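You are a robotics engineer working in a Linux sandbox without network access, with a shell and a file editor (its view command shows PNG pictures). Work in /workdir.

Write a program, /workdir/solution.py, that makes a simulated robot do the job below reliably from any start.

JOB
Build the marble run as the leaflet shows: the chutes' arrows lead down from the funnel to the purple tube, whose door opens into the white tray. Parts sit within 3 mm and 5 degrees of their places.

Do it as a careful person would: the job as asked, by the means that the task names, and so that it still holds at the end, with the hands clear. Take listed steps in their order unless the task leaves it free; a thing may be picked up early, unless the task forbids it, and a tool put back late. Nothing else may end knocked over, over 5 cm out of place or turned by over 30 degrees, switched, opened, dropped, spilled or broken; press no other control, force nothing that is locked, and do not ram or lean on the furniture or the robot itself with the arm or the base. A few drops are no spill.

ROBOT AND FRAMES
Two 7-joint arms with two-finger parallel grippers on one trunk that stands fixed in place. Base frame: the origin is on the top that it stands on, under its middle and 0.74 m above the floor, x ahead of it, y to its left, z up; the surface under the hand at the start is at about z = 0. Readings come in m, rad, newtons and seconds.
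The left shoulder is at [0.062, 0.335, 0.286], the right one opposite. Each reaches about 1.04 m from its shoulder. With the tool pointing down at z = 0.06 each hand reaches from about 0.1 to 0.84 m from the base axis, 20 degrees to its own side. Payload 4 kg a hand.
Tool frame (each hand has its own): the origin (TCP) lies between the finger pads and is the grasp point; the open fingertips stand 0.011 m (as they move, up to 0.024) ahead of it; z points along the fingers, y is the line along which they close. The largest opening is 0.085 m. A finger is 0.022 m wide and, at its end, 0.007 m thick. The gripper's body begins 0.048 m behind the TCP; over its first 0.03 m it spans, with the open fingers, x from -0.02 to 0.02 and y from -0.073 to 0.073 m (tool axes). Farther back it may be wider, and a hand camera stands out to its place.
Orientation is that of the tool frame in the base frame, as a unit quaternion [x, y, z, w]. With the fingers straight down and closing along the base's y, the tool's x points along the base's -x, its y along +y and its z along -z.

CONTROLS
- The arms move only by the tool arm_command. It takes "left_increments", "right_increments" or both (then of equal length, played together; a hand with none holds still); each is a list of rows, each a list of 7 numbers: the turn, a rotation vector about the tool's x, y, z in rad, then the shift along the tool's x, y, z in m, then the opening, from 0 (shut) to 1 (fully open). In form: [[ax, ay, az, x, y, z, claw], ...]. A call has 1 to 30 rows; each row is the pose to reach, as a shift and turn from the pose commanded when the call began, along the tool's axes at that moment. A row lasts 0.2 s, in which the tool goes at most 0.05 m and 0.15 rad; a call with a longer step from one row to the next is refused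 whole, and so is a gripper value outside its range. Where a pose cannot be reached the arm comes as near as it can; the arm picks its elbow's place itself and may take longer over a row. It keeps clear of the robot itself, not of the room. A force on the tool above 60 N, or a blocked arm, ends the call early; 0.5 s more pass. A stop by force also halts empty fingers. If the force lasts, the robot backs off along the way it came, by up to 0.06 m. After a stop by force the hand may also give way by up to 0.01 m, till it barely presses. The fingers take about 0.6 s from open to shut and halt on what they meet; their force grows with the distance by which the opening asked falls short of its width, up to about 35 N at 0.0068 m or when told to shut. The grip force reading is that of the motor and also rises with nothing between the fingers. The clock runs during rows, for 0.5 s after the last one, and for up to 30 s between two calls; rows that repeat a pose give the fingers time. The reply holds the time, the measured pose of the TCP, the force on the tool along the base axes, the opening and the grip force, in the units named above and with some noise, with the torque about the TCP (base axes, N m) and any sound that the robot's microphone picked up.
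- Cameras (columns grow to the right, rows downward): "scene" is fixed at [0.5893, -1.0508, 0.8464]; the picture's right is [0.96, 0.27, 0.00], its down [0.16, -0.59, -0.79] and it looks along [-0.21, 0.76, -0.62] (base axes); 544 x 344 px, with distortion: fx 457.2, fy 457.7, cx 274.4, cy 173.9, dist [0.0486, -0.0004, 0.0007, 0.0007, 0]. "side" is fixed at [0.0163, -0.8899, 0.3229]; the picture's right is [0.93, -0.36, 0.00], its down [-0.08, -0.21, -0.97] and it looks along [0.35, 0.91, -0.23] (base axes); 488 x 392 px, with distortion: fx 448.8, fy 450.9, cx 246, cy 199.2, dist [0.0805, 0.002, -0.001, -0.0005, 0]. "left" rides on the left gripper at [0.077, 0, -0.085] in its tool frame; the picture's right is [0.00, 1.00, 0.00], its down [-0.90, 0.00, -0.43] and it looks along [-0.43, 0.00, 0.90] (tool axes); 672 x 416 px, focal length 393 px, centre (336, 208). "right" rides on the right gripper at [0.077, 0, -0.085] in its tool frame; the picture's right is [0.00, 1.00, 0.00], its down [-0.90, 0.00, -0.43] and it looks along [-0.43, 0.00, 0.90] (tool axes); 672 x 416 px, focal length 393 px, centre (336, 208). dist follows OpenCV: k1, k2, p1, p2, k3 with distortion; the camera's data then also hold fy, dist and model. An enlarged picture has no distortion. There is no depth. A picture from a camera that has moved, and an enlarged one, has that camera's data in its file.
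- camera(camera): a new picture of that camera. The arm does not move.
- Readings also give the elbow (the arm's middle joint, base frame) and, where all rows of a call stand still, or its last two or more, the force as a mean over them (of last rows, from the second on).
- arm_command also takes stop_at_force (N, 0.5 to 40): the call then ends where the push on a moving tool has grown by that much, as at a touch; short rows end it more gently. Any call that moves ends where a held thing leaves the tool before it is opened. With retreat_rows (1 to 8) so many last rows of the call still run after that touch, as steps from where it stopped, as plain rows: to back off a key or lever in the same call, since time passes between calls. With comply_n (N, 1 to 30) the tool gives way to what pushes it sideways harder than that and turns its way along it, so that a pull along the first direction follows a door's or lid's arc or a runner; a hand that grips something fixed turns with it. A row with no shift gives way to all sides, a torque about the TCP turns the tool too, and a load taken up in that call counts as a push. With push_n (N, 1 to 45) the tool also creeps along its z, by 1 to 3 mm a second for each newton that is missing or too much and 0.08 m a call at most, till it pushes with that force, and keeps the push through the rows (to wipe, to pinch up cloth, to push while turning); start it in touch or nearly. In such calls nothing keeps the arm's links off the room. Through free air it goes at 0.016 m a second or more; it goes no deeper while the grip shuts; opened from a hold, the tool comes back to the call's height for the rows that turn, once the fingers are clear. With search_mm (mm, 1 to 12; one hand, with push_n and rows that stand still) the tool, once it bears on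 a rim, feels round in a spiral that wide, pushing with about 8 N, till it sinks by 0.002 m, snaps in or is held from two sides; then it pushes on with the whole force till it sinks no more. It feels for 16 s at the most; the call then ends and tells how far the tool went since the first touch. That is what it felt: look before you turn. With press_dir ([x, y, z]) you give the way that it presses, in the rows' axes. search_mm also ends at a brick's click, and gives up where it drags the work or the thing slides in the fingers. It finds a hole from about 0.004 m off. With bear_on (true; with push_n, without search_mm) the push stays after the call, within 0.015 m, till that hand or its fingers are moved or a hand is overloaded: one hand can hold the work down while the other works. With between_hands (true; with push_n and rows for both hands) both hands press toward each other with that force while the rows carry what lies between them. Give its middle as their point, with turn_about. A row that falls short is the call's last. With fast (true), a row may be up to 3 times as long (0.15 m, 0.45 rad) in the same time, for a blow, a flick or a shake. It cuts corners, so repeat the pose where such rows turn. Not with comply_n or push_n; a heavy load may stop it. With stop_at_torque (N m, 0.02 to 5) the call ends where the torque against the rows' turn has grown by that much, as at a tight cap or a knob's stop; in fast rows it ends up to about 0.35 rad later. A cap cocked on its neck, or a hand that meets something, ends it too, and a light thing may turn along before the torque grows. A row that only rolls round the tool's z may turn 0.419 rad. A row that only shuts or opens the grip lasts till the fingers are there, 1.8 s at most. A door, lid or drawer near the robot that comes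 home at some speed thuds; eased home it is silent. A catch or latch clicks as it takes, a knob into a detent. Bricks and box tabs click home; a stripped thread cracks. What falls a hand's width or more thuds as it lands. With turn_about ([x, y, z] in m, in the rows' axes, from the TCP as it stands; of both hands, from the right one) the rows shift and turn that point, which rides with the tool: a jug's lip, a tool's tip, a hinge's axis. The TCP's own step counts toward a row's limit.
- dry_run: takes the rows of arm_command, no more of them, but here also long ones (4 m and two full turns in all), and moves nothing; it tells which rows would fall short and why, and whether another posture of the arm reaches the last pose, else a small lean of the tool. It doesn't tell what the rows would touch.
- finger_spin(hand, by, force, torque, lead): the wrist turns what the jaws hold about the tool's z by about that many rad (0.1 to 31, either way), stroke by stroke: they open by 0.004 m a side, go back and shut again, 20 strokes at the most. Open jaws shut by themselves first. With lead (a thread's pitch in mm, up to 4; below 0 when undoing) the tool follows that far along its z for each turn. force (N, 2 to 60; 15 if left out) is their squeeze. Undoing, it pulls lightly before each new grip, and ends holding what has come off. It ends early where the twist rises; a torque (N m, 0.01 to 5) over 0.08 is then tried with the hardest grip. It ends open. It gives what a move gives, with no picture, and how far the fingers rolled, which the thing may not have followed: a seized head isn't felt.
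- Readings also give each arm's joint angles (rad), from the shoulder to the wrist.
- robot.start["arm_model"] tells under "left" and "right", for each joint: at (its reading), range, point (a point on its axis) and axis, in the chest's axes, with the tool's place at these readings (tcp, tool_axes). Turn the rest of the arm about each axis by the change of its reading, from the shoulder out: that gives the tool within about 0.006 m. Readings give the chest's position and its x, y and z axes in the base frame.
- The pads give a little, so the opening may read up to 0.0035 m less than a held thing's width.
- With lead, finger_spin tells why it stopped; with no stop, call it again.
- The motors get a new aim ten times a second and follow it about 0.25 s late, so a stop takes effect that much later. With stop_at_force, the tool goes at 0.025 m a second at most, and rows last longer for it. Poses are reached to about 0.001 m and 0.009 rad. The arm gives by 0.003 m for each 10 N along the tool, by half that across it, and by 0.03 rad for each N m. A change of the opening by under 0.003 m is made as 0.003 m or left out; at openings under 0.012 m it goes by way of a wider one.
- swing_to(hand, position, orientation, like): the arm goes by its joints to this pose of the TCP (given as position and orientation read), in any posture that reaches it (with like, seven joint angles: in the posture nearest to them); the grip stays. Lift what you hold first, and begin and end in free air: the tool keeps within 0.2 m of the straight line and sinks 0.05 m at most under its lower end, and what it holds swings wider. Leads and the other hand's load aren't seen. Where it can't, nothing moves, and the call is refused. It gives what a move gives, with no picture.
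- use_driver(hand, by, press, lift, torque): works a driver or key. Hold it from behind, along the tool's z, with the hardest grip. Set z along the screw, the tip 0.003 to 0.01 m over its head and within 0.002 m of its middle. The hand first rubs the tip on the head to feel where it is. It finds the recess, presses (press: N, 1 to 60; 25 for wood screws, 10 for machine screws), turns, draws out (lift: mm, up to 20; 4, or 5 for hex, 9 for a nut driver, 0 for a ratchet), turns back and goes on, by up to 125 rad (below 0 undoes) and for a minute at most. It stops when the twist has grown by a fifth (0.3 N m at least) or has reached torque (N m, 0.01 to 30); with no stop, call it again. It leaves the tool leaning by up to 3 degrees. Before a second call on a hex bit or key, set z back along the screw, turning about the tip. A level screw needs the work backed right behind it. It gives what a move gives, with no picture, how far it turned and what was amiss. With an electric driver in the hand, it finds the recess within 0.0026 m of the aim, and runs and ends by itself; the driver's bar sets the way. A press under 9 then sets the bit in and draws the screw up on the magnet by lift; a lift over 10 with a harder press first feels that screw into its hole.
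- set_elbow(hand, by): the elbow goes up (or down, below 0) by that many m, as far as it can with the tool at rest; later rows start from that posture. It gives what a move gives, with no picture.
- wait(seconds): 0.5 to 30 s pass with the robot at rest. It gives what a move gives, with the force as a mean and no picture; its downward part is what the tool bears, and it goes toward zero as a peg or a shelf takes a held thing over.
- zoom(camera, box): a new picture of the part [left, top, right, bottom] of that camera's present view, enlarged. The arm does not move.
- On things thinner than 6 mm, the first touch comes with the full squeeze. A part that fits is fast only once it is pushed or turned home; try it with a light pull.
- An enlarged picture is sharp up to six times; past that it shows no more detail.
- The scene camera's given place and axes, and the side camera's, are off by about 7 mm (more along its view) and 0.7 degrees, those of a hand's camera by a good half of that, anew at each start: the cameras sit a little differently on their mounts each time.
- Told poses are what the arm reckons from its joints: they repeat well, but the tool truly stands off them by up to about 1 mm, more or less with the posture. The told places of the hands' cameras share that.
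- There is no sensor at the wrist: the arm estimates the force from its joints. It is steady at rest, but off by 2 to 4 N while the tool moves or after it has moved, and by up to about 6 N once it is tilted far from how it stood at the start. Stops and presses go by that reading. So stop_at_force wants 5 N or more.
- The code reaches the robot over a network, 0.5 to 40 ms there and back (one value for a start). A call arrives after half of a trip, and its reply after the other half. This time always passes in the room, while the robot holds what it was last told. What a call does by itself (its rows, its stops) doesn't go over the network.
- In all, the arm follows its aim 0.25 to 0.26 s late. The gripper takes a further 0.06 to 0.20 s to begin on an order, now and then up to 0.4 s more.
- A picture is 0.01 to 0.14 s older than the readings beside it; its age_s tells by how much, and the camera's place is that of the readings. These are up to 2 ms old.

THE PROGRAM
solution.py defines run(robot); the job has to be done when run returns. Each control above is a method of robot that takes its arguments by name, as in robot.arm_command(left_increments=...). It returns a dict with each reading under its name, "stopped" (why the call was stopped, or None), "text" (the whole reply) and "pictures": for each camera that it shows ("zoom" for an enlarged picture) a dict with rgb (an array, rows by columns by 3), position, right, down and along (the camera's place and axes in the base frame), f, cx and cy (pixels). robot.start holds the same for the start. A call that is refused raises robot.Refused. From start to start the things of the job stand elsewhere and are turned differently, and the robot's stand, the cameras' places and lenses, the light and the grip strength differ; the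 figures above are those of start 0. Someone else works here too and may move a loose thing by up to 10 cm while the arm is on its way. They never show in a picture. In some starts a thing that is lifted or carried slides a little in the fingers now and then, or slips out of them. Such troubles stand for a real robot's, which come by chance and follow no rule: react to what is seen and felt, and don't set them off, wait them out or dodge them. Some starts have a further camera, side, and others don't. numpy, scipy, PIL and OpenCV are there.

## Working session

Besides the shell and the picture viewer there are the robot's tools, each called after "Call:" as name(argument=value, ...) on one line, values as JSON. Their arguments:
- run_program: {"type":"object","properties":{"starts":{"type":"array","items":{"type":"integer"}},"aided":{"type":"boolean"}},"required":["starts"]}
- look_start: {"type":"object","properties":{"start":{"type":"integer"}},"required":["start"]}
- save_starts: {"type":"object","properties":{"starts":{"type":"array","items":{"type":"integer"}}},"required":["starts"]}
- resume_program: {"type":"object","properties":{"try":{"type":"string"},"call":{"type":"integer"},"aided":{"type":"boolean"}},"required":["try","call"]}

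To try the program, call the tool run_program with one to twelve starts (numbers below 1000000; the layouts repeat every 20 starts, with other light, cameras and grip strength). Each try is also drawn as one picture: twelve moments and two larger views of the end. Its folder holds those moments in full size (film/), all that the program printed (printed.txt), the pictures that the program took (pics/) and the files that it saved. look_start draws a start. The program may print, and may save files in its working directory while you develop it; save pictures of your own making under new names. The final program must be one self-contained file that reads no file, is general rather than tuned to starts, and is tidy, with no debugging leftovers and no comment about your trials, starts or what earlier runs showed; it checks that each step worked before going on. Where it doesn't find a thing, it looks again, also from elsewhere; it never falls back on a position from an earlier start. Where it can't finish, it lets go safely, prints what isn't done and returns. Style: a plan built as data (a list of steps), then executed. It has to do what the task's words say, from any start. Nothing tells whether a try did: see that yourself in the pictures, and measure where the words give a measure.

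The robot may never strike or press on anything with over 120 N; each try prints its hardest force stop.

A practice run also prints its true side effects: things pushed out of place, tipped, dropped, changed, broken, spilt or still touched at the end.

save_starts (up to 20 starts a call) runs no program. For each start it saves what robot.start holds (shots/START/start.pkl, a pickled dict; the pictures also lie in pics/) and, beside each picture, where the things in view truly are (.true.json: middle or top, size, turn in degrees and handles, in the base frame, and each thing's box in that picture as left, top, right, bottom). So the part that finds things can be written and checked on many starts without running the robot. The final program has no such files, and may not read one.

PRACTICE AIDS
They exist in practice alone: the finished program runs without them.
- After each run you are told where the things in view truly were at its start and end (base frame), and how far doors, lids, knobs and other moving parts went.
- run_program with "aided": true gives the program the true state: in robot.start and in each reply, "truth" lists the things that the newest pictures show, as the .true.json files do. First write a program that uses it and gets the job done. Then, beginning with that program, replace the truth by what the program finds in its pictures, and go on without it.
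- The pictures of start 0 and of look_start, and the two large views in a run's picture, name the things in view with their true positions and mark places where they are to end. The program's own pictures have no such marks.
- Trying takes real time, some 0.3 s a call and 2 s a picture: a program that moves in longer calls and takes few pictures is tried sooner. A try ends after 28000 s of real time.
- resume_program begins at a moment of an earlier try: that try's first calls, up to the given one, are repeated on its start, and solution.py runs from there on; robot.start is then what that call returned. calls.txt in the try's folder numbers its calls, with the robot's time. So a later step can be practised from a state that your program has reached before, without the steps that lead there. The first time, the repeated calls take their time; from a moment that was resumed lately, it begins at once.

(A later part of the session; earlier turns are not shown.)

```bash
cd /workdir && ls && wc -l src/*.py && cat mk.sh && cat src/a_geometry.py src/b_shapes.py
```

```text
__pycache__
dev
mk.sh
pics
runs
shots
solution.py
src
start0
tmp
  130 src/a_geometry.py
  145 src/b_shapes.py
  252 src/c_vision.py
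  139 src/d_arm.py
  186 src/e_find.py
  238 src/f_bench.py
  253 src/g_build.py
   56 src/z_dev.py
 1399 total
#!/bin/sh
cd /workdir; if [ "$1" = final ]; then cat src/[a-y]_*.py > solution.py; else cat src/[a-z]_*.py > solution.py; fi; python3 -m py_compile solution.py; wc -l solution.py
"""Builds the marble run of the leaflet with two arms and their hand cameras.

The leaflet's steps are the list PLAN. The program surveys the table, calibrates the hand
cameras on the base's sockets, and then does each step in a loop of look, act and check.
Poses are 4 x 4 matrices in the base frame. A part's origin is the middle of its spigot's foot,
its z points up and its x along its arrow or out of its door.
"""
import contextlib
import copy
import itertools
from collections import Counter, namedtuple

import cv2
import numpy as np
from scipy import ndimage
from scipy.optimize import least_squares
from scipy.spatial.transform import Rotation, Slerp

# ---------------------------------------------------------------------------- the plan

# A chute spans two columns and its arrow runs from the first to the second. Left and right
# are as in the leaflet, where the tray is in front.
Step = namedtuple("Step", "kind level columns")
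PLAN = [
    Step("purple tube", 0, ("tray",)),
    Step("yellow tube", 0, ("left",)),
    Step("yellow tube", 0, ("right",)),
    Step("green chute", 1, ("left", "tray")),
    Step("yellow tube", 1, ("right",)),
    Step("blue chute", 2, ("right", "left")),
    Step("yellow tube", 2, ("tray",)),
    Step("orange chute", 3, ("tray", "right")),
    Step("yellow tube", 3, ("left",)),
    Step("pink roof", 4, ("right",)),
    Step("red chute", 4, ("left", "tray")),
    Step("pink roof", 5, ("tray",)),
    Step("teal funnel", 5, ("left",)),
]

MM = 0.001
SOCKETS = {"tray": (0.0, -0.025), "left": (-0.055, 0.0703), "right": (0.055, 0.0703)}
PLATE_HALF = (0.085, 0.105)
PLATE_TOP = 0.014
SOCKET_TOP = 0.026
SPIGOT = 0.008
LEVEL = 0.036
SPAN = 0.11

# ---------------------------------------------------------------------------- geometry

X, Y, Z = np.eye(3)


def turn(axis, angle):
    return Rotation.from_rotvec(np.asarray(axis, float) * angle).as_matrix()


def pose(rotation=np.eye(3), place=(0, 0, 0)):
    result = np.eye(4)
    result[:3, :3], result[:3, 3] = rotation, place
    return result


def inverse(frame):
    return np.linalg.inv(frame)


def apply(frame, points):
    return np.asarray(points, float) @ frame[:3, :3].T + frame[:3, 3]


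def shifted(frame, by):
    return pose(place=by) @ frame


def about(point, rotation):
    return pose(rotation, point - rotation @ point)


def rotation_vector(frame):
    return Rotation.from_matrix(frame[:3, :3]).as_rotvec()


def heading(vector):
    return np.arctan2(vector[1], vector[0])


def wrap(angle):
    return (angle + np.pi) % (2 * np.pi) - np.pi


def length(vectors):
    return np.linalg.norm(vectors, axis=-1)


def unit(vectors):
    return vectors / np.maximum(length(vectors), 1e-12)[..., None]


def angle_between(a, b):
    return float(np.arccos(np.clip(unit(a) @ unit(b), -1, 1)))


def circle(radius, z, count):
    angles = np.linspace(0, 2 * np.pi, count, endpoint=False)
    return np.stack([radius * np.cos(angles), radius * np.sin(angles), np.full(count, z)], 1)


def grid(*axes):
    return np.stack(np.meshgrid(*axes, indexing="ij"), -1)


def box_distance(points, low, high):
    beyond = np.maximum(np.asarray(low) - points, points - np.asarray(high))
    return length(np.maximum(beyond, 0)) + np.minimum(beyond.max(-1), 0)


def box_crossing(points, eye, low, high):
    """At which shares of the way from each point to the eye the box begins and ends."""
    rays = eye - points
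    ends = np.stack([low - points, high - points]) / np.where(np.abs(rays) < 1e-9, 1e-9, rays)
    return np.maximum(ends.min(0).max(-1), MM / length(rays)), np.minimum(ends.max(0).min(-1), 1)


def segment_distance(points, start, end):
    along = np.subtract(end, start)
    share = np.clip((points - start) @ along / (along @ along), 0, 1)
    return length(points - start - share[..., None] * along)


# ---------------------------------------------------------------------------- the parts' shapes

class Shape:
    """Turned bodies on upright axes, and boxes. Profiles are (z, radius); all is given in mm."""

    def __init__(self, outer, inner, rims, axes=((0, 0),), lines=(), boxes=()):
        self.outer, self.inner, self.rims = (np.array(v, float) * MM for v in (outer, inner, rims))
        self.axes = np.array([(x, y, 0) for x, y in axes], float) * MM
        self.lines = np.array(lines, float).reshape(-1, 2, 3) * MM
        self.boxes = np.array(boxes, float).reshape(-1, 2, 3) * MM
        self.height, self.radius = self.outer.max(0)
        self.middle = Z * self.height / 2
        hull = np.vstack([circle(r, z, 24) for z, r in self.outer])
        pieces = [hull[hull[:, 2] < SPIGOT], hull[hull[:, 2] >= SPIGOT]]
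        self.pieces = [piece + axis for piece in pieces if len(piece) for axis in self.axes]
        self.pieces += [grid(*box.T).reshape(-1, 3) for box in self.boxes]
        self.corners = np.vstack(self.pieces)
        self.reach = length(self.corners - self.middle).max()

    def solid(self, points, grow=-0.3 * MM):
        z = points[..., 2]
        level = (z > self.outer[0, 0] - grow) & (z < self.height + grow)
        outer = np.interp(z, *self.outer.T) + grow
        inner = np.interp(z, *self.inner.T) - grow
        result = np.zeros(z.shape, bool)
        for axis in self.axes:
            radius = np.hypot(points[..., 0] - axis[0], points[..., 1] - axis[1])
            result |= level & (radius < outer) & (radius > inner)
        for low, high in self.boxes:
            result |= ((points > low - grow) & (points < high + grow)).all(-1)
        return result

    def distance(self, points):
        """Distance from the shape with its turned bodies taken as full cylinders."""
        result = [box_distance(points, *box) for box in self.boxes]
        for axis in self.axes:
            flat = np.stack([length((points - axis)[..., :2]), points[..., 2]], -1)
            result.append(box_distance(flat, (-1, 0), (self.radius, self.height)))
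        return np.min(result, 0)

    def edges(self, eye):
        """Points and tangents of the creases and of the outline as seen from the eye."""
        points, tangents, lines = [], [], list(self.lines)
        for axis in self.axes:
            for z, radius in self.rims:
                ring = circle(radius, z, max(8, int(radius / 0.25 / MM)))
                points.append(ring + axis)
                tangents.append(unit(np.cross(Z, ring)))
            away = eye - axis
            for (z0, r0), (z1, r1) in zip(self.outer, self.outer[1:]):
                if z1 - z0 < 6 * MM:
                    continue
                cosine = (r0 + (r1 - r0) / (z1 - z0) * (away[2] - z0)) / (length(away[:2]) + 1e-9)
                for side in (-1, 1) if abs(cosine) < 1 else ():
                    out = turn(Z, heading(away) + side * np.arccos(cosine)) @ X
                    lines.append((axis + out * r0 + Z * z0, axis + out * r1 + Z * z1))
        for start, end in lines:
            count = int(np.clip(length(end - start) / 1.5 / MM, 4, 30))
            points.append(np.linspace(start, end, count + 2)[1:-1])
            tangents.append(np.tile(unit(end - start), (count, 1)))
        return np.vstack(points), np.vstack(tangents)


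class DoorShape(Shape):
    """A tube with a floor and, above it, a door on its x side."""
    DOOR = np.array([(0, -10.5, 15), (19, 10.5, 36)]) * MM

    def solid(self, points, grow=-0.3 * MM):
        door = ((points > self.DOOR[0] + grow) & (points < self.DOOR[1] - grow)).all(-1)
        return super().solid(points, grow) & ~door


FOOT = [(0, 13.7), (1, 14.7), (7.99, 14.7), (8, 18)]
BARREL = dict(outer=FOOT + [(43.5, 18), (44, 17.5)],
              inner=[(0, 11), (8, 11), (12, 15.1), (43.2, 15.1), (44, 15.9)],
              rims=[(43.6, 17.9), (43.8, 15.6), (8, 18), (0.8, 14.6), (0, 11)])
TUBE = Shape(**BARREL)
EXIT = DoorShape(outer=BARREL["outer"], inner=[(14.9, -1), (15, 15.1)] + BARREL["inner"][-2:], rims=BARREL["rims"][:-1],
                 lines=[[(x, y, 15), (x, y, 36)] for x in (10.9, 14.6) for y in (-10.5, 10.5)])
SLOPE = -0.055
CHUTE = Shape(**BARREL, axes=[(-55, 0), (55, 0)],
              lines=[[(x, y, z + SLOPE * x) for x in (-40, 40)] for y in (-13, 13) for z in (12.5, 29.5)],
              boxes=[[(-40, -13, 10.5), (40, 13, 12)], [(-42, -13, 14), (42, -10, 28.5)],
                     [(-42, 10, 14), (42, 13, 28.5)]])
RIM = Shape(outer=[(35, 18)] + BARREL["outer"][-2:], inner=BARREL["inner"], rims=BARREL["rims"][:2])
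ROOF = Shape(outer=FOOT + [(19, 18), (37.3, 1.5), (38, 0.2)], inner=[(0, -1), (38, -1)],
             rims=[(19, 18), (8, 18), (0.8, 14.6)])
FUNNEL = Shape(outer=FOOT + [(12, 18), (26, 28.5), (38, 28.5)],
               inner=[(0, 11), (10, 11), (28, 26), (38, 26)],
               rims=[(38, 28.5), (38, 26), (26, 28.5), (8, 18), (0.8, 14.6), (0, 11)])
COLLAR = dict(outer=[(14, 19), (26, 19)], inner=[(14, 15), (25.2, 15), (26, 15.6)], rims=[(26, 19), (25.8, 15.2)])
SOCKET = Shape(**COLLAR)
BASE = Shape(**COLLAR, axes=np.array(list(SOCKETS.values())) / MM,
             lines=[[(x, -96, 30), (x, -34, 30)] for x in (-40, -36, 36, 40)]
             + [[(-36, y, 30), (36, y, 30)] for y in (-100, -96)]
             + [[(x, 0, 14), (x, y, 14)] for x in (-85, 85) for y in (-90, 90)]
             + [[(0, y, 14), (x, y, 14)] for x in (-70, 70) for y in (-105, 105)],
             boxes=[[(-85, -105, 0), (85, 105, 14)], [(-40, -100, 14), (40, -96, 30)],
                    [(-40, -100, 14), (-36, -30, 30)], [(36, -100, 14), (40, -30, 30)],
                    [(-40, -34, 14), (-20, -30, 30)], [(20, -34, 14), (40, -30, 30)]])
SHAPES = {"tube": TUBE, "chute": CHUTE, "roof": ROOF, "funnel": FUNNEL,
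          "rim": RIM, "socket": SOCKET, "base": BASE}


class Body:
    """A thing of the kit, where it is believed to be."""

    def __init__(self, kind, frame):
        self.kind, self.pose = kind, frame
        self.colour, self.form = kind.split()
        self.shape = EXIT if kind == "purple tube" else SHAPES[self.form]

    @property
    def middle(self):
        return apply(self.pose, self.shape.middle)

    @property
    def lean(self):
        return angle_between(self.pose[:3, 2], Z)

    @property
    def round(self):
        return self.shape not in (CHUTE, EXIT)

    def spun(self, angle):
        return Body(self.kind, self.pose @ pose(turn(Z, angle)))

    def moved(self, change):
        return Body(self.kind, change @ self.pose)

    def distance(self, points):
        return self.shape.distance(apply(inverse(self.pose), points))

    def hides(self, points, eye, grow=-0.3 * MM):
        back = inverse(self.pose)
        points, eye = apply(back, points), apply(back, eye)
        corners = self.shape.corners
        enter, leave = box_crossing(points, eye, corners.min(0) - grow, corners.max(0) + grow)
        crossing = np.flatnonzero(enter < leave)
        shares = np.linspace(enter[crossing], leave[crossing], 70)[..., None]
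        result = np.zeros(len(points), bool)
        result[crossing] = self.shape.solid(points[crossing] + shares * (eye - points[crossing]), grow).any(0)
        return result
```

```bash
cd /workdir && cat src/c_vision.py src/d_arm.py
```

```text
# ---------------------------------------------------------------------------- pictures

CAMERA = pose(np.column_stack([Y, turn(Y, -0.4445) @ -X, turn(Y, -0.4445) @ Z]), (0.0768, 0, -0.0848))
WIDEST = 0.085
TABLE_TINT = np.array([0.83, 1.0, 0.86], np.float32)
# Ranges of hue in degrees and of saturation, after the picture is balanced on the table.
COLOURS = {
    "yellow": [(39, 60, 0.58, 1), (32, 60, 0.78, 1)],
    "orange": [(12, 29, 0.68, 1), (12, 23, 0.4, 1)],
    "red": [(352, 371, 0.4, 1)],
    "pink": [(312, 351, 0.22, 0.72)],
    "purple": [(245, 295, 0.18, 1)],
    "blue": [(200, 240, 0.35, 1)],
    "teal": [(157, 196, 0.45, 1)],
    "green": [(115, 152, 0.36, 1)],
    "wooden": [(24, 42, 0.3, 0.68)],
    "table": [(105, 165, 0.1, 0.32)],
}


def fingertip(opening):
    """How far the fingertips stand ahead of the tool's origin."""
    return 0.0245 - 0.0135 * (opening / WIDEST) ** 3


def gripper_boxes(opening):
    """The fingers, their links, the gripper's body and what is mounted on it, in tool axes."""
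    half, tip = opening / 2, fingertip(opening)
    finger = np.array([[(-0.011, half, tip - 0.038), (0.011, half + 0.0075, tip)],
                       [(-0.0075, half, tip - 0.04), (0.0075, half + 0.0135, tip - 0.006)],
                       [(-0.0135, half, tip - 0.055), (0.0135, half + 0.018, tip - 0.036)],
                       [(-0.0135, half, tip - 0.075), (0.0135, half + 0.035, tip - 0.043)],
                       [(-0.02, 0, -0.102), (0.02, 0.07, -0.042)]])
    body = [[(-0.056, -0.014, -0.12), (-0.03, 0.014, -0.082)],
            [(0.04, -0.015, -0.125), (0.102, 0.015, -0.078)],
            [(-0.039, -0.039, -0.31), (0.039, 0.039, -0.1)],
            [(0.03, -0.047, -0.165), (0.082, 0.047, -0.137)]]
    return np.vstack([finger, np.sort(finger * (1, -1, 1), 1), body])


def balance(picture):
    """Gains that take a camera's colour cast away, judged by the table top."""
    pixels = picture["rgb"][::3, ::3].reshape(-1, 3).astype(np.float32)
    red, green, _ = (pixels / (pixels.sum(1, keepdims=True) + 1)).T
    table = pixels[(green > 0.35) & (green < 0.42) & (red > 0.25) & (green - red > 0.025) & (pixels[:, 1] > 70)]
    return TABLE_TINT / np.median(table / table[:, 1:2], 0) if len(table) > len(pixels) / 10 else 1.0


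class Shot:
    """A picture of a hand camera, with the camera's corrected pose."""

    def __init__(self, picture, mount=np.eye(4), gains=1.0, opening=WIDEST):
        axes = Rotation.from_matrix(np.column_stack([picture[k] for k in ("right", "down", "along")]))
        self.told = pose(axes.as_matrix(), picture["position"])
        self.focal = float(picture["f"])
        self.centre = np.array([picture["cx"], picture["cy"]]) - 0.5
        self.rgb = cv2.GaussianBlur(picture["rgb"].astype(np.float32) * np.float32(gains), (0, 0), 0.8)
        self.size = self.rgb.shape[:2]
        self.hsv = cv2.cvtColor(self.rgb, cv2.COLOR_RGB2HSV)
        self.opening, self.masks = opening, {}
        self.remount(mount)

    def remount(self, mount):
        self.pose = self.told @ mount
        self.eye = self.pose[:3, 3]
        self.tool = self.told @ inverse(CAMERA)
        self.fingers = gripper_boxes(self.opening)[:10] + np.array([[-1, 0, -1], [1, 0, 1]]) * 1.5 * MM
        hidden = self.fill([apply(self.tool, grid(*box.T).reshape(-1, 3)) for box in self.fingers])
        self.clear = ~grown(hidden, 3)

    def around(self, point, radius):
        """The part of the picture that shows everything within the radius of the point."""
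        middle, half = self.project(point), 1.35 * radius * self.scale(point) + 8
        size = np.array(self.size[::-1])
        left, top = np.clip(middle - half, 0, size - 8).astype(int)
        right, bottom = np.clip(middle + half, 8, size).astype(int)
        part = copy.copy(self)
        part.rgb, part.hsv, part.clear = (v[top:bottom, left:right] for v in (self.rgb, self.hsv, self.clear))
        part.centre, part.size, part.masks = self.centre - (left, top), part.clear.shape, {}
        return part

    def project(self, points):
        local = (points - self.eye) @ self.pose[:3, :3]
        return self.centre + self.focal * local[..., :2] / np.maximum(local[..., 2:], 0.005)

    def rays(self, pixels):
        flat = (np.asarray(pixels, float) - self.centre) / self.focal
        return unit(np.concatenate([flat, np.ones_like(flat[..., :1])], -1)) @ self.pose[:3, :3].T

    def on_level(self, pixels, z):
        rays = self.rays(pixels)
        return self.eye + rays * (z - self.eye[2]) / np.minimum(rays[..., 2:], -0.01)

    def scale(self, point):
        """Pixels per metre at that point."""
        return self.focal / max((point - self.eye) @ self.pose[:3, 2], 0.02)

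    def fill(self, pieces):
        mask = np.zeros(self.size, np.uint8)
        for piece in pieces:
            outline = np.clip(self.project(piece) * 8, -1e5, 1e5).round().astype(np.int32)
            cv2.fillConvexPoly(mask, cv2.convexHull(outline), 1, shift=3)
        return mask > 0

    def silhouette(self, body):
        pieces = body.shape.pieces
        if body.form == "chute":
            pieces = pieces[:4] + [CHUTE.lines.reshape(-1, 3)]
        return self.fill([apply(body.pose, piece) for piece in pieces])

    def mask(self, colour):
        if colour not in self.masks:
            hue, saturation, value = np.moveaxis(self.hsv, -1, 0)
            found = np.zeros(self.size, bool)
            for h0, h1, s0, s1 in COLOURS[colour]:
                found |= ((hue - h0) % 360 <= h1 - h0) & (saturation >= s0) & (saturation <= s1)
            self.masks[colour] = found & (value > 35 if colour == "table" else saturation * value > 9)
        return self.masks[colour]

    def sees(self, points):
        """Whether the points are in the picture and not behind the fingers."""
        pixels, back = self.project(points), inverse(self.tool)
        result = ((pixels > 2) & (pixels < np.array(self.size[::-1]) - 3)).all(-1)
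        for box in self.fingers:
            result &= np.greater(*box_crossing(apply(back, points), apply(back, self.eye), *box))
        return result


def lookup(image, pixels, outside=0):
    column, row = np.moveaxis(np.rint(pixels).astype(int), -1, 0)
    inside = (column >= 0) & (column < image.shape[1]) & (row >= 0) & (row < image.shape[0])
    return np.where(inside, image[row * inside, column * inside], outside)


def sample(image, pixels):
    return cv2.remap(image, np.ascontiguousarray(pixels, np.float32), None, cv2.INTER_LINEAR,
                     borderMode=cv2.BORDER_REPLICATE)


def grown(mask, radius):
    """The mask grown by so many pixels, or shrunk if the radius is negative."""
    disc = cv2.getStructuringElement(cv2.MORPH_ELLIPSE, (2 * max(1, round(abs(radius))) + 1,) * 2)
    return (cv2.dilate if radius > 0 else cv2.erode)(mask.astype(np.uint8), disc) > 0


# ---------------------------------------------------------------------------- fitting shapes to pictures

Fit = namedtuple("Fit", "body support")


def freedom(shifts=(), turns=()):
    """The ways in which a pose may be off, each as long as it may be off."""
    return np.array([[*v, 0, 0, 0] for v in shifts] + [[0, 0, 0, *v] for v in turns], float)


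def visible_edges(shot, body, others):
    points, tangents = body.shape.edges(apply(inverse(body.pose), shot.eye))
    points, tangents = apply(body.pose, points), tangents @ body.pose[:3, :3].T
    keep = shot.sees(points) & ~body.hides(points, shot.eye)
    for other in others:
        keep[keep] = ~other.hides(points[keep], shot.eye, 0.5 * MM)
    points, tangents = points[keep], tangents[keep]
    pixels = shot.project(points)
    along = unit(shot.project(points + tangents * 1e-4) - pixels)
    return points, pixels, along[:, ::-1] * (1, -1)


def flow(shot, points, pivot, ways):
    """How the points move in the picture for each of the ways."""
    motion = ways[:, None, :3] + np.cross(ways[:, None, 3:], points - pivot)
    return (shot.project(points + 0.01 * motion) - shot.project(points)) * 100


def displaced(body, twist):
    return body.moved(shifted(about(body.middle, turn(twist[3:], 1)), twist[:3]))


def edge_field(shot, colour):
    """Edges of that colour as complex numbers: strength up to 1, and twice the direction."""
    across, down = (cv2.Sobel(shot.rgb, cv2.CV_32F, i, 1 - i) / 8 for i in (1, 0))
    xx, yy, xy = (across * across).sum(2), (down * down).sum(2), (across * down).sum(2)
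    field = np.dstack([xx - yy, 2 * xy]) / (xx + yy + (2 + 0.04 * shot.hsv[..., 2]) ** 2)[..., None]
    return field * grown(shot.mask(colour), 12 if colour == "wooden" else 3)[..., None]


def search(shot, body, ways, others):
    """The pose within the ways whose edges best lie on the picture's, from coarse to fine."""
    shot = shot.around(body.middle, body.shape.reach + length(np.abs(ways[:, :3]).sum(0)))
    points, pixels, normals = (v[::1 + len(v) // 200] for v in visible_edges(shot, body, others))
    if len(points) < 20:
        return body
    field = edge_field(shot, body.colour)
    motion = flow(shot, points, body.middle, ways)
    direction = np.conj((normals @ (1, 1j)) ** 2)
    spans = length(motion).mean(1)
    finest = max(1.0, 0.35 * MM * shot.scale(body.middle))
    blur = max(finest, spans.max() / 8)
    dice = np.random.default_rng(0)
    trials = np.vstack([np.zeros(len(ways)), dice.uniform(-1, 1, (250 * len(ways), len(ways)))])
    for _ in range(5):
        soft = cv2.GaussianBlur(field, (0, 0), blur) @ np.array([1, 1j], np.complex64)
        scores = (lookup(soft, pixels + np.tensordot(trials, motion, 1)) * direction).real.sum(1)
        best = trials[np.argsort(-scores)[:10]]
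        scatter = dice.normal(size=(20 * len(ways), 10, len(ways))) * np.minimum(blur / spans, 0.4)
        trials = np.clip(np.vstack([best, *(best + scatter * 0.8)]), -1.1, 1.1)
        blur = max(finest, blur * 0.55)
    return displaced(body, best[0] @ ways)


def nearest_edges(shot, body, ways, others):
    """For each edge point: how far off the picture's edge is, its strength, and what the ways do to it."""
    points, pixels, normals = visible_edges(shot, body, others)
    if not len(points):
        return np.zeros((0, 2 + len(ways)))
    slack = max(1.2, 0.4 * MM * shot.scale(body.middle))
    offsets = np.linspace(-2.5, 2.5, 31)
    lines = pixels[:, None] + slack * offsets[:, None] * normals[:, None]
    along = normals[:, ::-1] * (1, -1)
    step = sum(sign * sample(shot.rgb, lines + (sign * 0.8 * normals + aside * along)[:, None])
               for sign in (-1, 1) for aside in (-1.5, 0, 1.5))
    strength = length(step) / 3 / (4 + 0.06 * lookup(shot.hsv[..., 2], pixels))[:, None]
    before, here, after = strength[:, :-2], strength[:, 1:-1], strength[:, 2:]
    peaks = here * (here >= before) * (here > after)
    at = (np.arange(len(points)), np.argmax(peaks * np.exp(-offsets[1:-1] ** 2 / 3), 1))
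    bend = np.minimum(before[at] - 2 * here[at] + after[at], -1e-6)
    miss = offsets[1:-1][at[1]] + np.clip((before[at] - after[at]) / bend, -1, 1) / 12
    slopes = (flow(shot, points, body.middle, ways) * normals).sum(2).T / slack
    return np.column_stack([miss, peaks[at], slopes])


def refine(shot, body, ways, others=()):
    """Least squares on the nearest edges. The support is the share of edges that were found."""
    support, total = 0.0, np.zeros(len(ways))
    for _ in range(3):
        edges = nearest_edges(shot, body, ways, others)
        if len(edges) < 20:
            return Fit(body, 0.0)
        miss, strength, slopes = edges[:, 0], edges[:, 1], edges[:, 2:]
        change = np.zeros(len(ways))
        for _ in range(6):
            weights = strength ** 2 / (strength ** 2 + 1.5) / (8 + 32 * (miss - slopes @ change) ** 2)
            change = np.linalg.solve((slopes.T * weights) @ slopes + np.eye(len(ways)),
                                     (slopes.T * weights) @ miss - total)
        body, total = displaced(body, change @ ways), total + change
        support = np.mean((strength > 0.55) & (np.abs(miss - slopes @ change) < 1))
    return Fit(body, float(support))


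def fit(shot, body, ways, others=()):
    return refine(shot, search(shot, body, ways, others), ways, others)


# ---------------------------------------------------------------------------- the arms

UPPER_ARM, FOREARM, HAND = 0.4208, 0.3143, 0.3095
JOINT_LOW = np.array([-3.05, -0.45, -3.05, 0.25, -1.9, 0.2, -3.05])
JOINT_HIGH = np.array([3.05, 2.2, 3.05, 2.53, 1.9, 2.04, 3.05])
DOWN = np.diag([1.0, -1.0, -1.0])
ROW_TIME, ROW_TURN, MOST_ROWS = 0.2, 0.13, 30


class Trouble(Exception):
    """Something did not go as planned."""


def pointing(yaw, tilt=0.0):
    """Tool axes with the camera on the side that yaw heads for. Tilt raises that side."""
    return turn(Z, yaw) @ turn(Y, -tilt) @ DOWN


def gripper_points(opening):
    return np.vstack([grid(*(np.linspace(a, b, min(5, 2 + int((b - a) / 0.009))) for a, b in box.T)).reshape(-1, 3)
                      for box in gripper_boxes(opening)])


class Arm:
    def __init__(self, robot, side):
        self.robot, self.side = robot, side
        self.sign = 1 if side == "left" else -1
        self.shoulder = np.add(robot.start["chest position"], (0.06, 0.33 * self.sign, 0))
        self.mount, self.gains, self.claw = np.eye(4), None, 1.0
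        self.load = None  # the part in the hand, in tool axes
        self.read(robot.start)

    def read(self, reply):
        def reading(name):
            return np.array(reply[f"{self.side}_{name}"])
        self.pose = pose(Rotation.from_quat(reading("orientation")).as_matrix(), reading("position"))
        self.joints, self.width = reading("joint angles"), float(reading("gripper_width"))
        self.force = reading("mean force" if f"{self.side}_mean force" in reply else "force")
        return reply.get("stopped")

    def wrist(self, tools):
        return tools[..., :3, 3] - HAND * tools[..., :3, 2] - self.shoulder

    def posture(self, tools):
        """The joint angles for these tool poses with the elbow at its highest."""
        wrist = self.wrist(tools)
        way, out = np.arctan2(wrist[..., 1], wrist[..., 0]), length(wrist[..., :2])
        cosine = (length(wrist) ** 2 - UPPER_ARM ** 2 - FOREARM ** 2) / (2 * UPPER_ARM * FOREARM)
        bend = np.arccos(np.clip(cosine, -1, 1))
        lean = np.arctan2(out, wrist[..., 2]) - np.arctan2(np.sin(bend), UPPER_ARM / FOREARM + np.cos(bend))
        forearm = Rotation.from_euler("ZY", np.stack([way, lean + bend], -1).reshape(-1, 2)).inv()
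        rest = forearm.as_matrix().reshape(way.shape + (3, 3)) @ tools[..., :3, :3]
        return np.stack([-self.sign * way, lean, 0 * way, bend,
                         self.sign * np.arctan2(rest[..., 1, 2], rest[..., 0, 2]),
                         np.arccos(np.clip(rest[..., 2, 2], -1, 1)),
                         self.sign * np.arctan2(-rest[..., 2, 1], rest[..., 2, 0])], -1)

    def leeway(self, tools):
        """How far the joints stay from the ends of their working ranges."""
        joints = self.posture(tools)
        return np.minimum(joints - JOINT_LOW, JOINT_HIGH - joints).min(-1)

    def polar(self, tool):
        """A pose as the wrist's heading and distance, the tool's height, its roll and its lean."""
        wrist, pointer = self.wrist(tool), tool[:3, 2]
        lean = unit(np.cross(-Z, pointer)) * angle_between(-Z, pointer)
        yaw = heading(turn(lean, -1) @ tool[:3, 0])
        return np.r_[heading(wrist), length(wrist[:2]), tool[2, 3], wrap(yaw - heading(wrist)), turn(Z, -yaw) @ lean]

    def arc(self, start, end, count=25):
        """Poses on the way round the shoulder from start to end."""
        tools = []
        for way, out, height, roll, *lean in np.linspace(self.polar(start), self.polar(end), count):
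            axes = turn(Z, way + roll) @ turn(lean, 1) @ DOWN
            place = self.shoulder + turn(Z, way) @ X * out + HAND * axes[:, 2]
            tools.append(pose(axes, (*place[:2], height)))
        return np.array(tools)

    def command(self, tools, **options):
        rows = [[*rotation_vector(step).tolist(), *step[:3, 3].tolist(), self.claw]
                for step in inverse(self.pose) @ np.array(tools)]
        return self.read(self.robot.arm_command(**{f"{self.side}_increments": rows}, **options))

    def move(self, *targets, speed=0.2, rest=0, **options):
        """Goes through the targets. Returns why it stopped early, or None."""
        way = np.array([self.pose, *targets])
        turns = Rotation.from_matrix(way[:, :3, :3])
        rows = np.maximum(length(np.diff(way[:, :3, 3], axis=0)) / (speed * ROW_TIME),
                          (turns[:-1].inv() * turns[1:]).magnitude() / ROW_TURN)
        marks = np.r_[0, np.cumsum(rows + 1e-6)]
        times = np.linspace(0, marks[-1], int(np.ceil(marks[-1])) + 1)[1:]
        places = np.stack([np.interp(times, marks, way[:, i, 3]) for i in range(3)], 1)
        tools = [pose(*both) for both in zip(Slerp(marks, turns)(times).as_matrix(), places)]
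        while tools:
            rolled = np.abs(self.posture(np.array(tools))[:, 6] - self.posture(self.pose)[6]) > 1.7
            count = min(MOST_ROWS - rest, np.argmax(np.r_[rolled, True]) + 1)
            part, tools = tools[:count], tools[count:]
            stopped = self.command(part + part[-1:] * (0 if tools else rest), **options)
            if stopped:
                return stopped
            if tools:
                self.raise_elbow()
        return None

    def swing(self, tool):
        return self.read(self.robot.swing_to(
            hand=self.side, position=tool[:3, 3].tolist(), like=self.posture(tool).tolist(),
            orientation=Rotation.from_matrix(tool[:3, :3]).as_quat().tolist()))

    def raise_elbow(self):
        """Rows let the elbow wander sideways; this puts it back."""
        with contextlib.suppress(self.robot.Refused):
            if abs(self.joints[4] - self.posture(self.pose)[4]) > 0.2:
                self.read(self.robot.set_elbow(hand=self.side, by=0.15))
            if abs(self.joints[2]) > 0.8:
                self.swing(self.pose)

    def grip(self, opening):
        self.claw = float(np.clip(opening / WIDEST, 0, 1))
        self.command([self.pose] * 2)

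    def look(self, at=None):
        """A picture of the hand's camera, enlarged on the given points if there are any."""
        if at is None:
            picture = self.robot.camera(camera=self.side)["pictures"][self.side]
        else:
            lens = self.robot.start["pictures"][self.side]
            size = np.array(lens["rgb"].shape[1::-1])
            local = apply(inverse(self.pose @ CAMERA @ self.mount), at)
            pixels = np.clip(size / 2 + lens["f"] * local[:, :2] / np.maximum(local[:, 2:], 0.01), 0, size)
            half = size / 2 * max((np.ptp(pixels, axis=0) / size).max(), 0.2)
            middle = np.clip((pixels.min(0) + pixels.max(0)) / 2, half, size - half)
            box = np.r_[middle - half, middle + half].round().astype(int).tolist()
            picture = self.robot.zoom(camera=self.side, box=box)["pictures"]["zoom"]
        if self.gains is None:
            self.gains = balance(picture)
        return Shot(picture, self.mount, self.gains, self.width)
```

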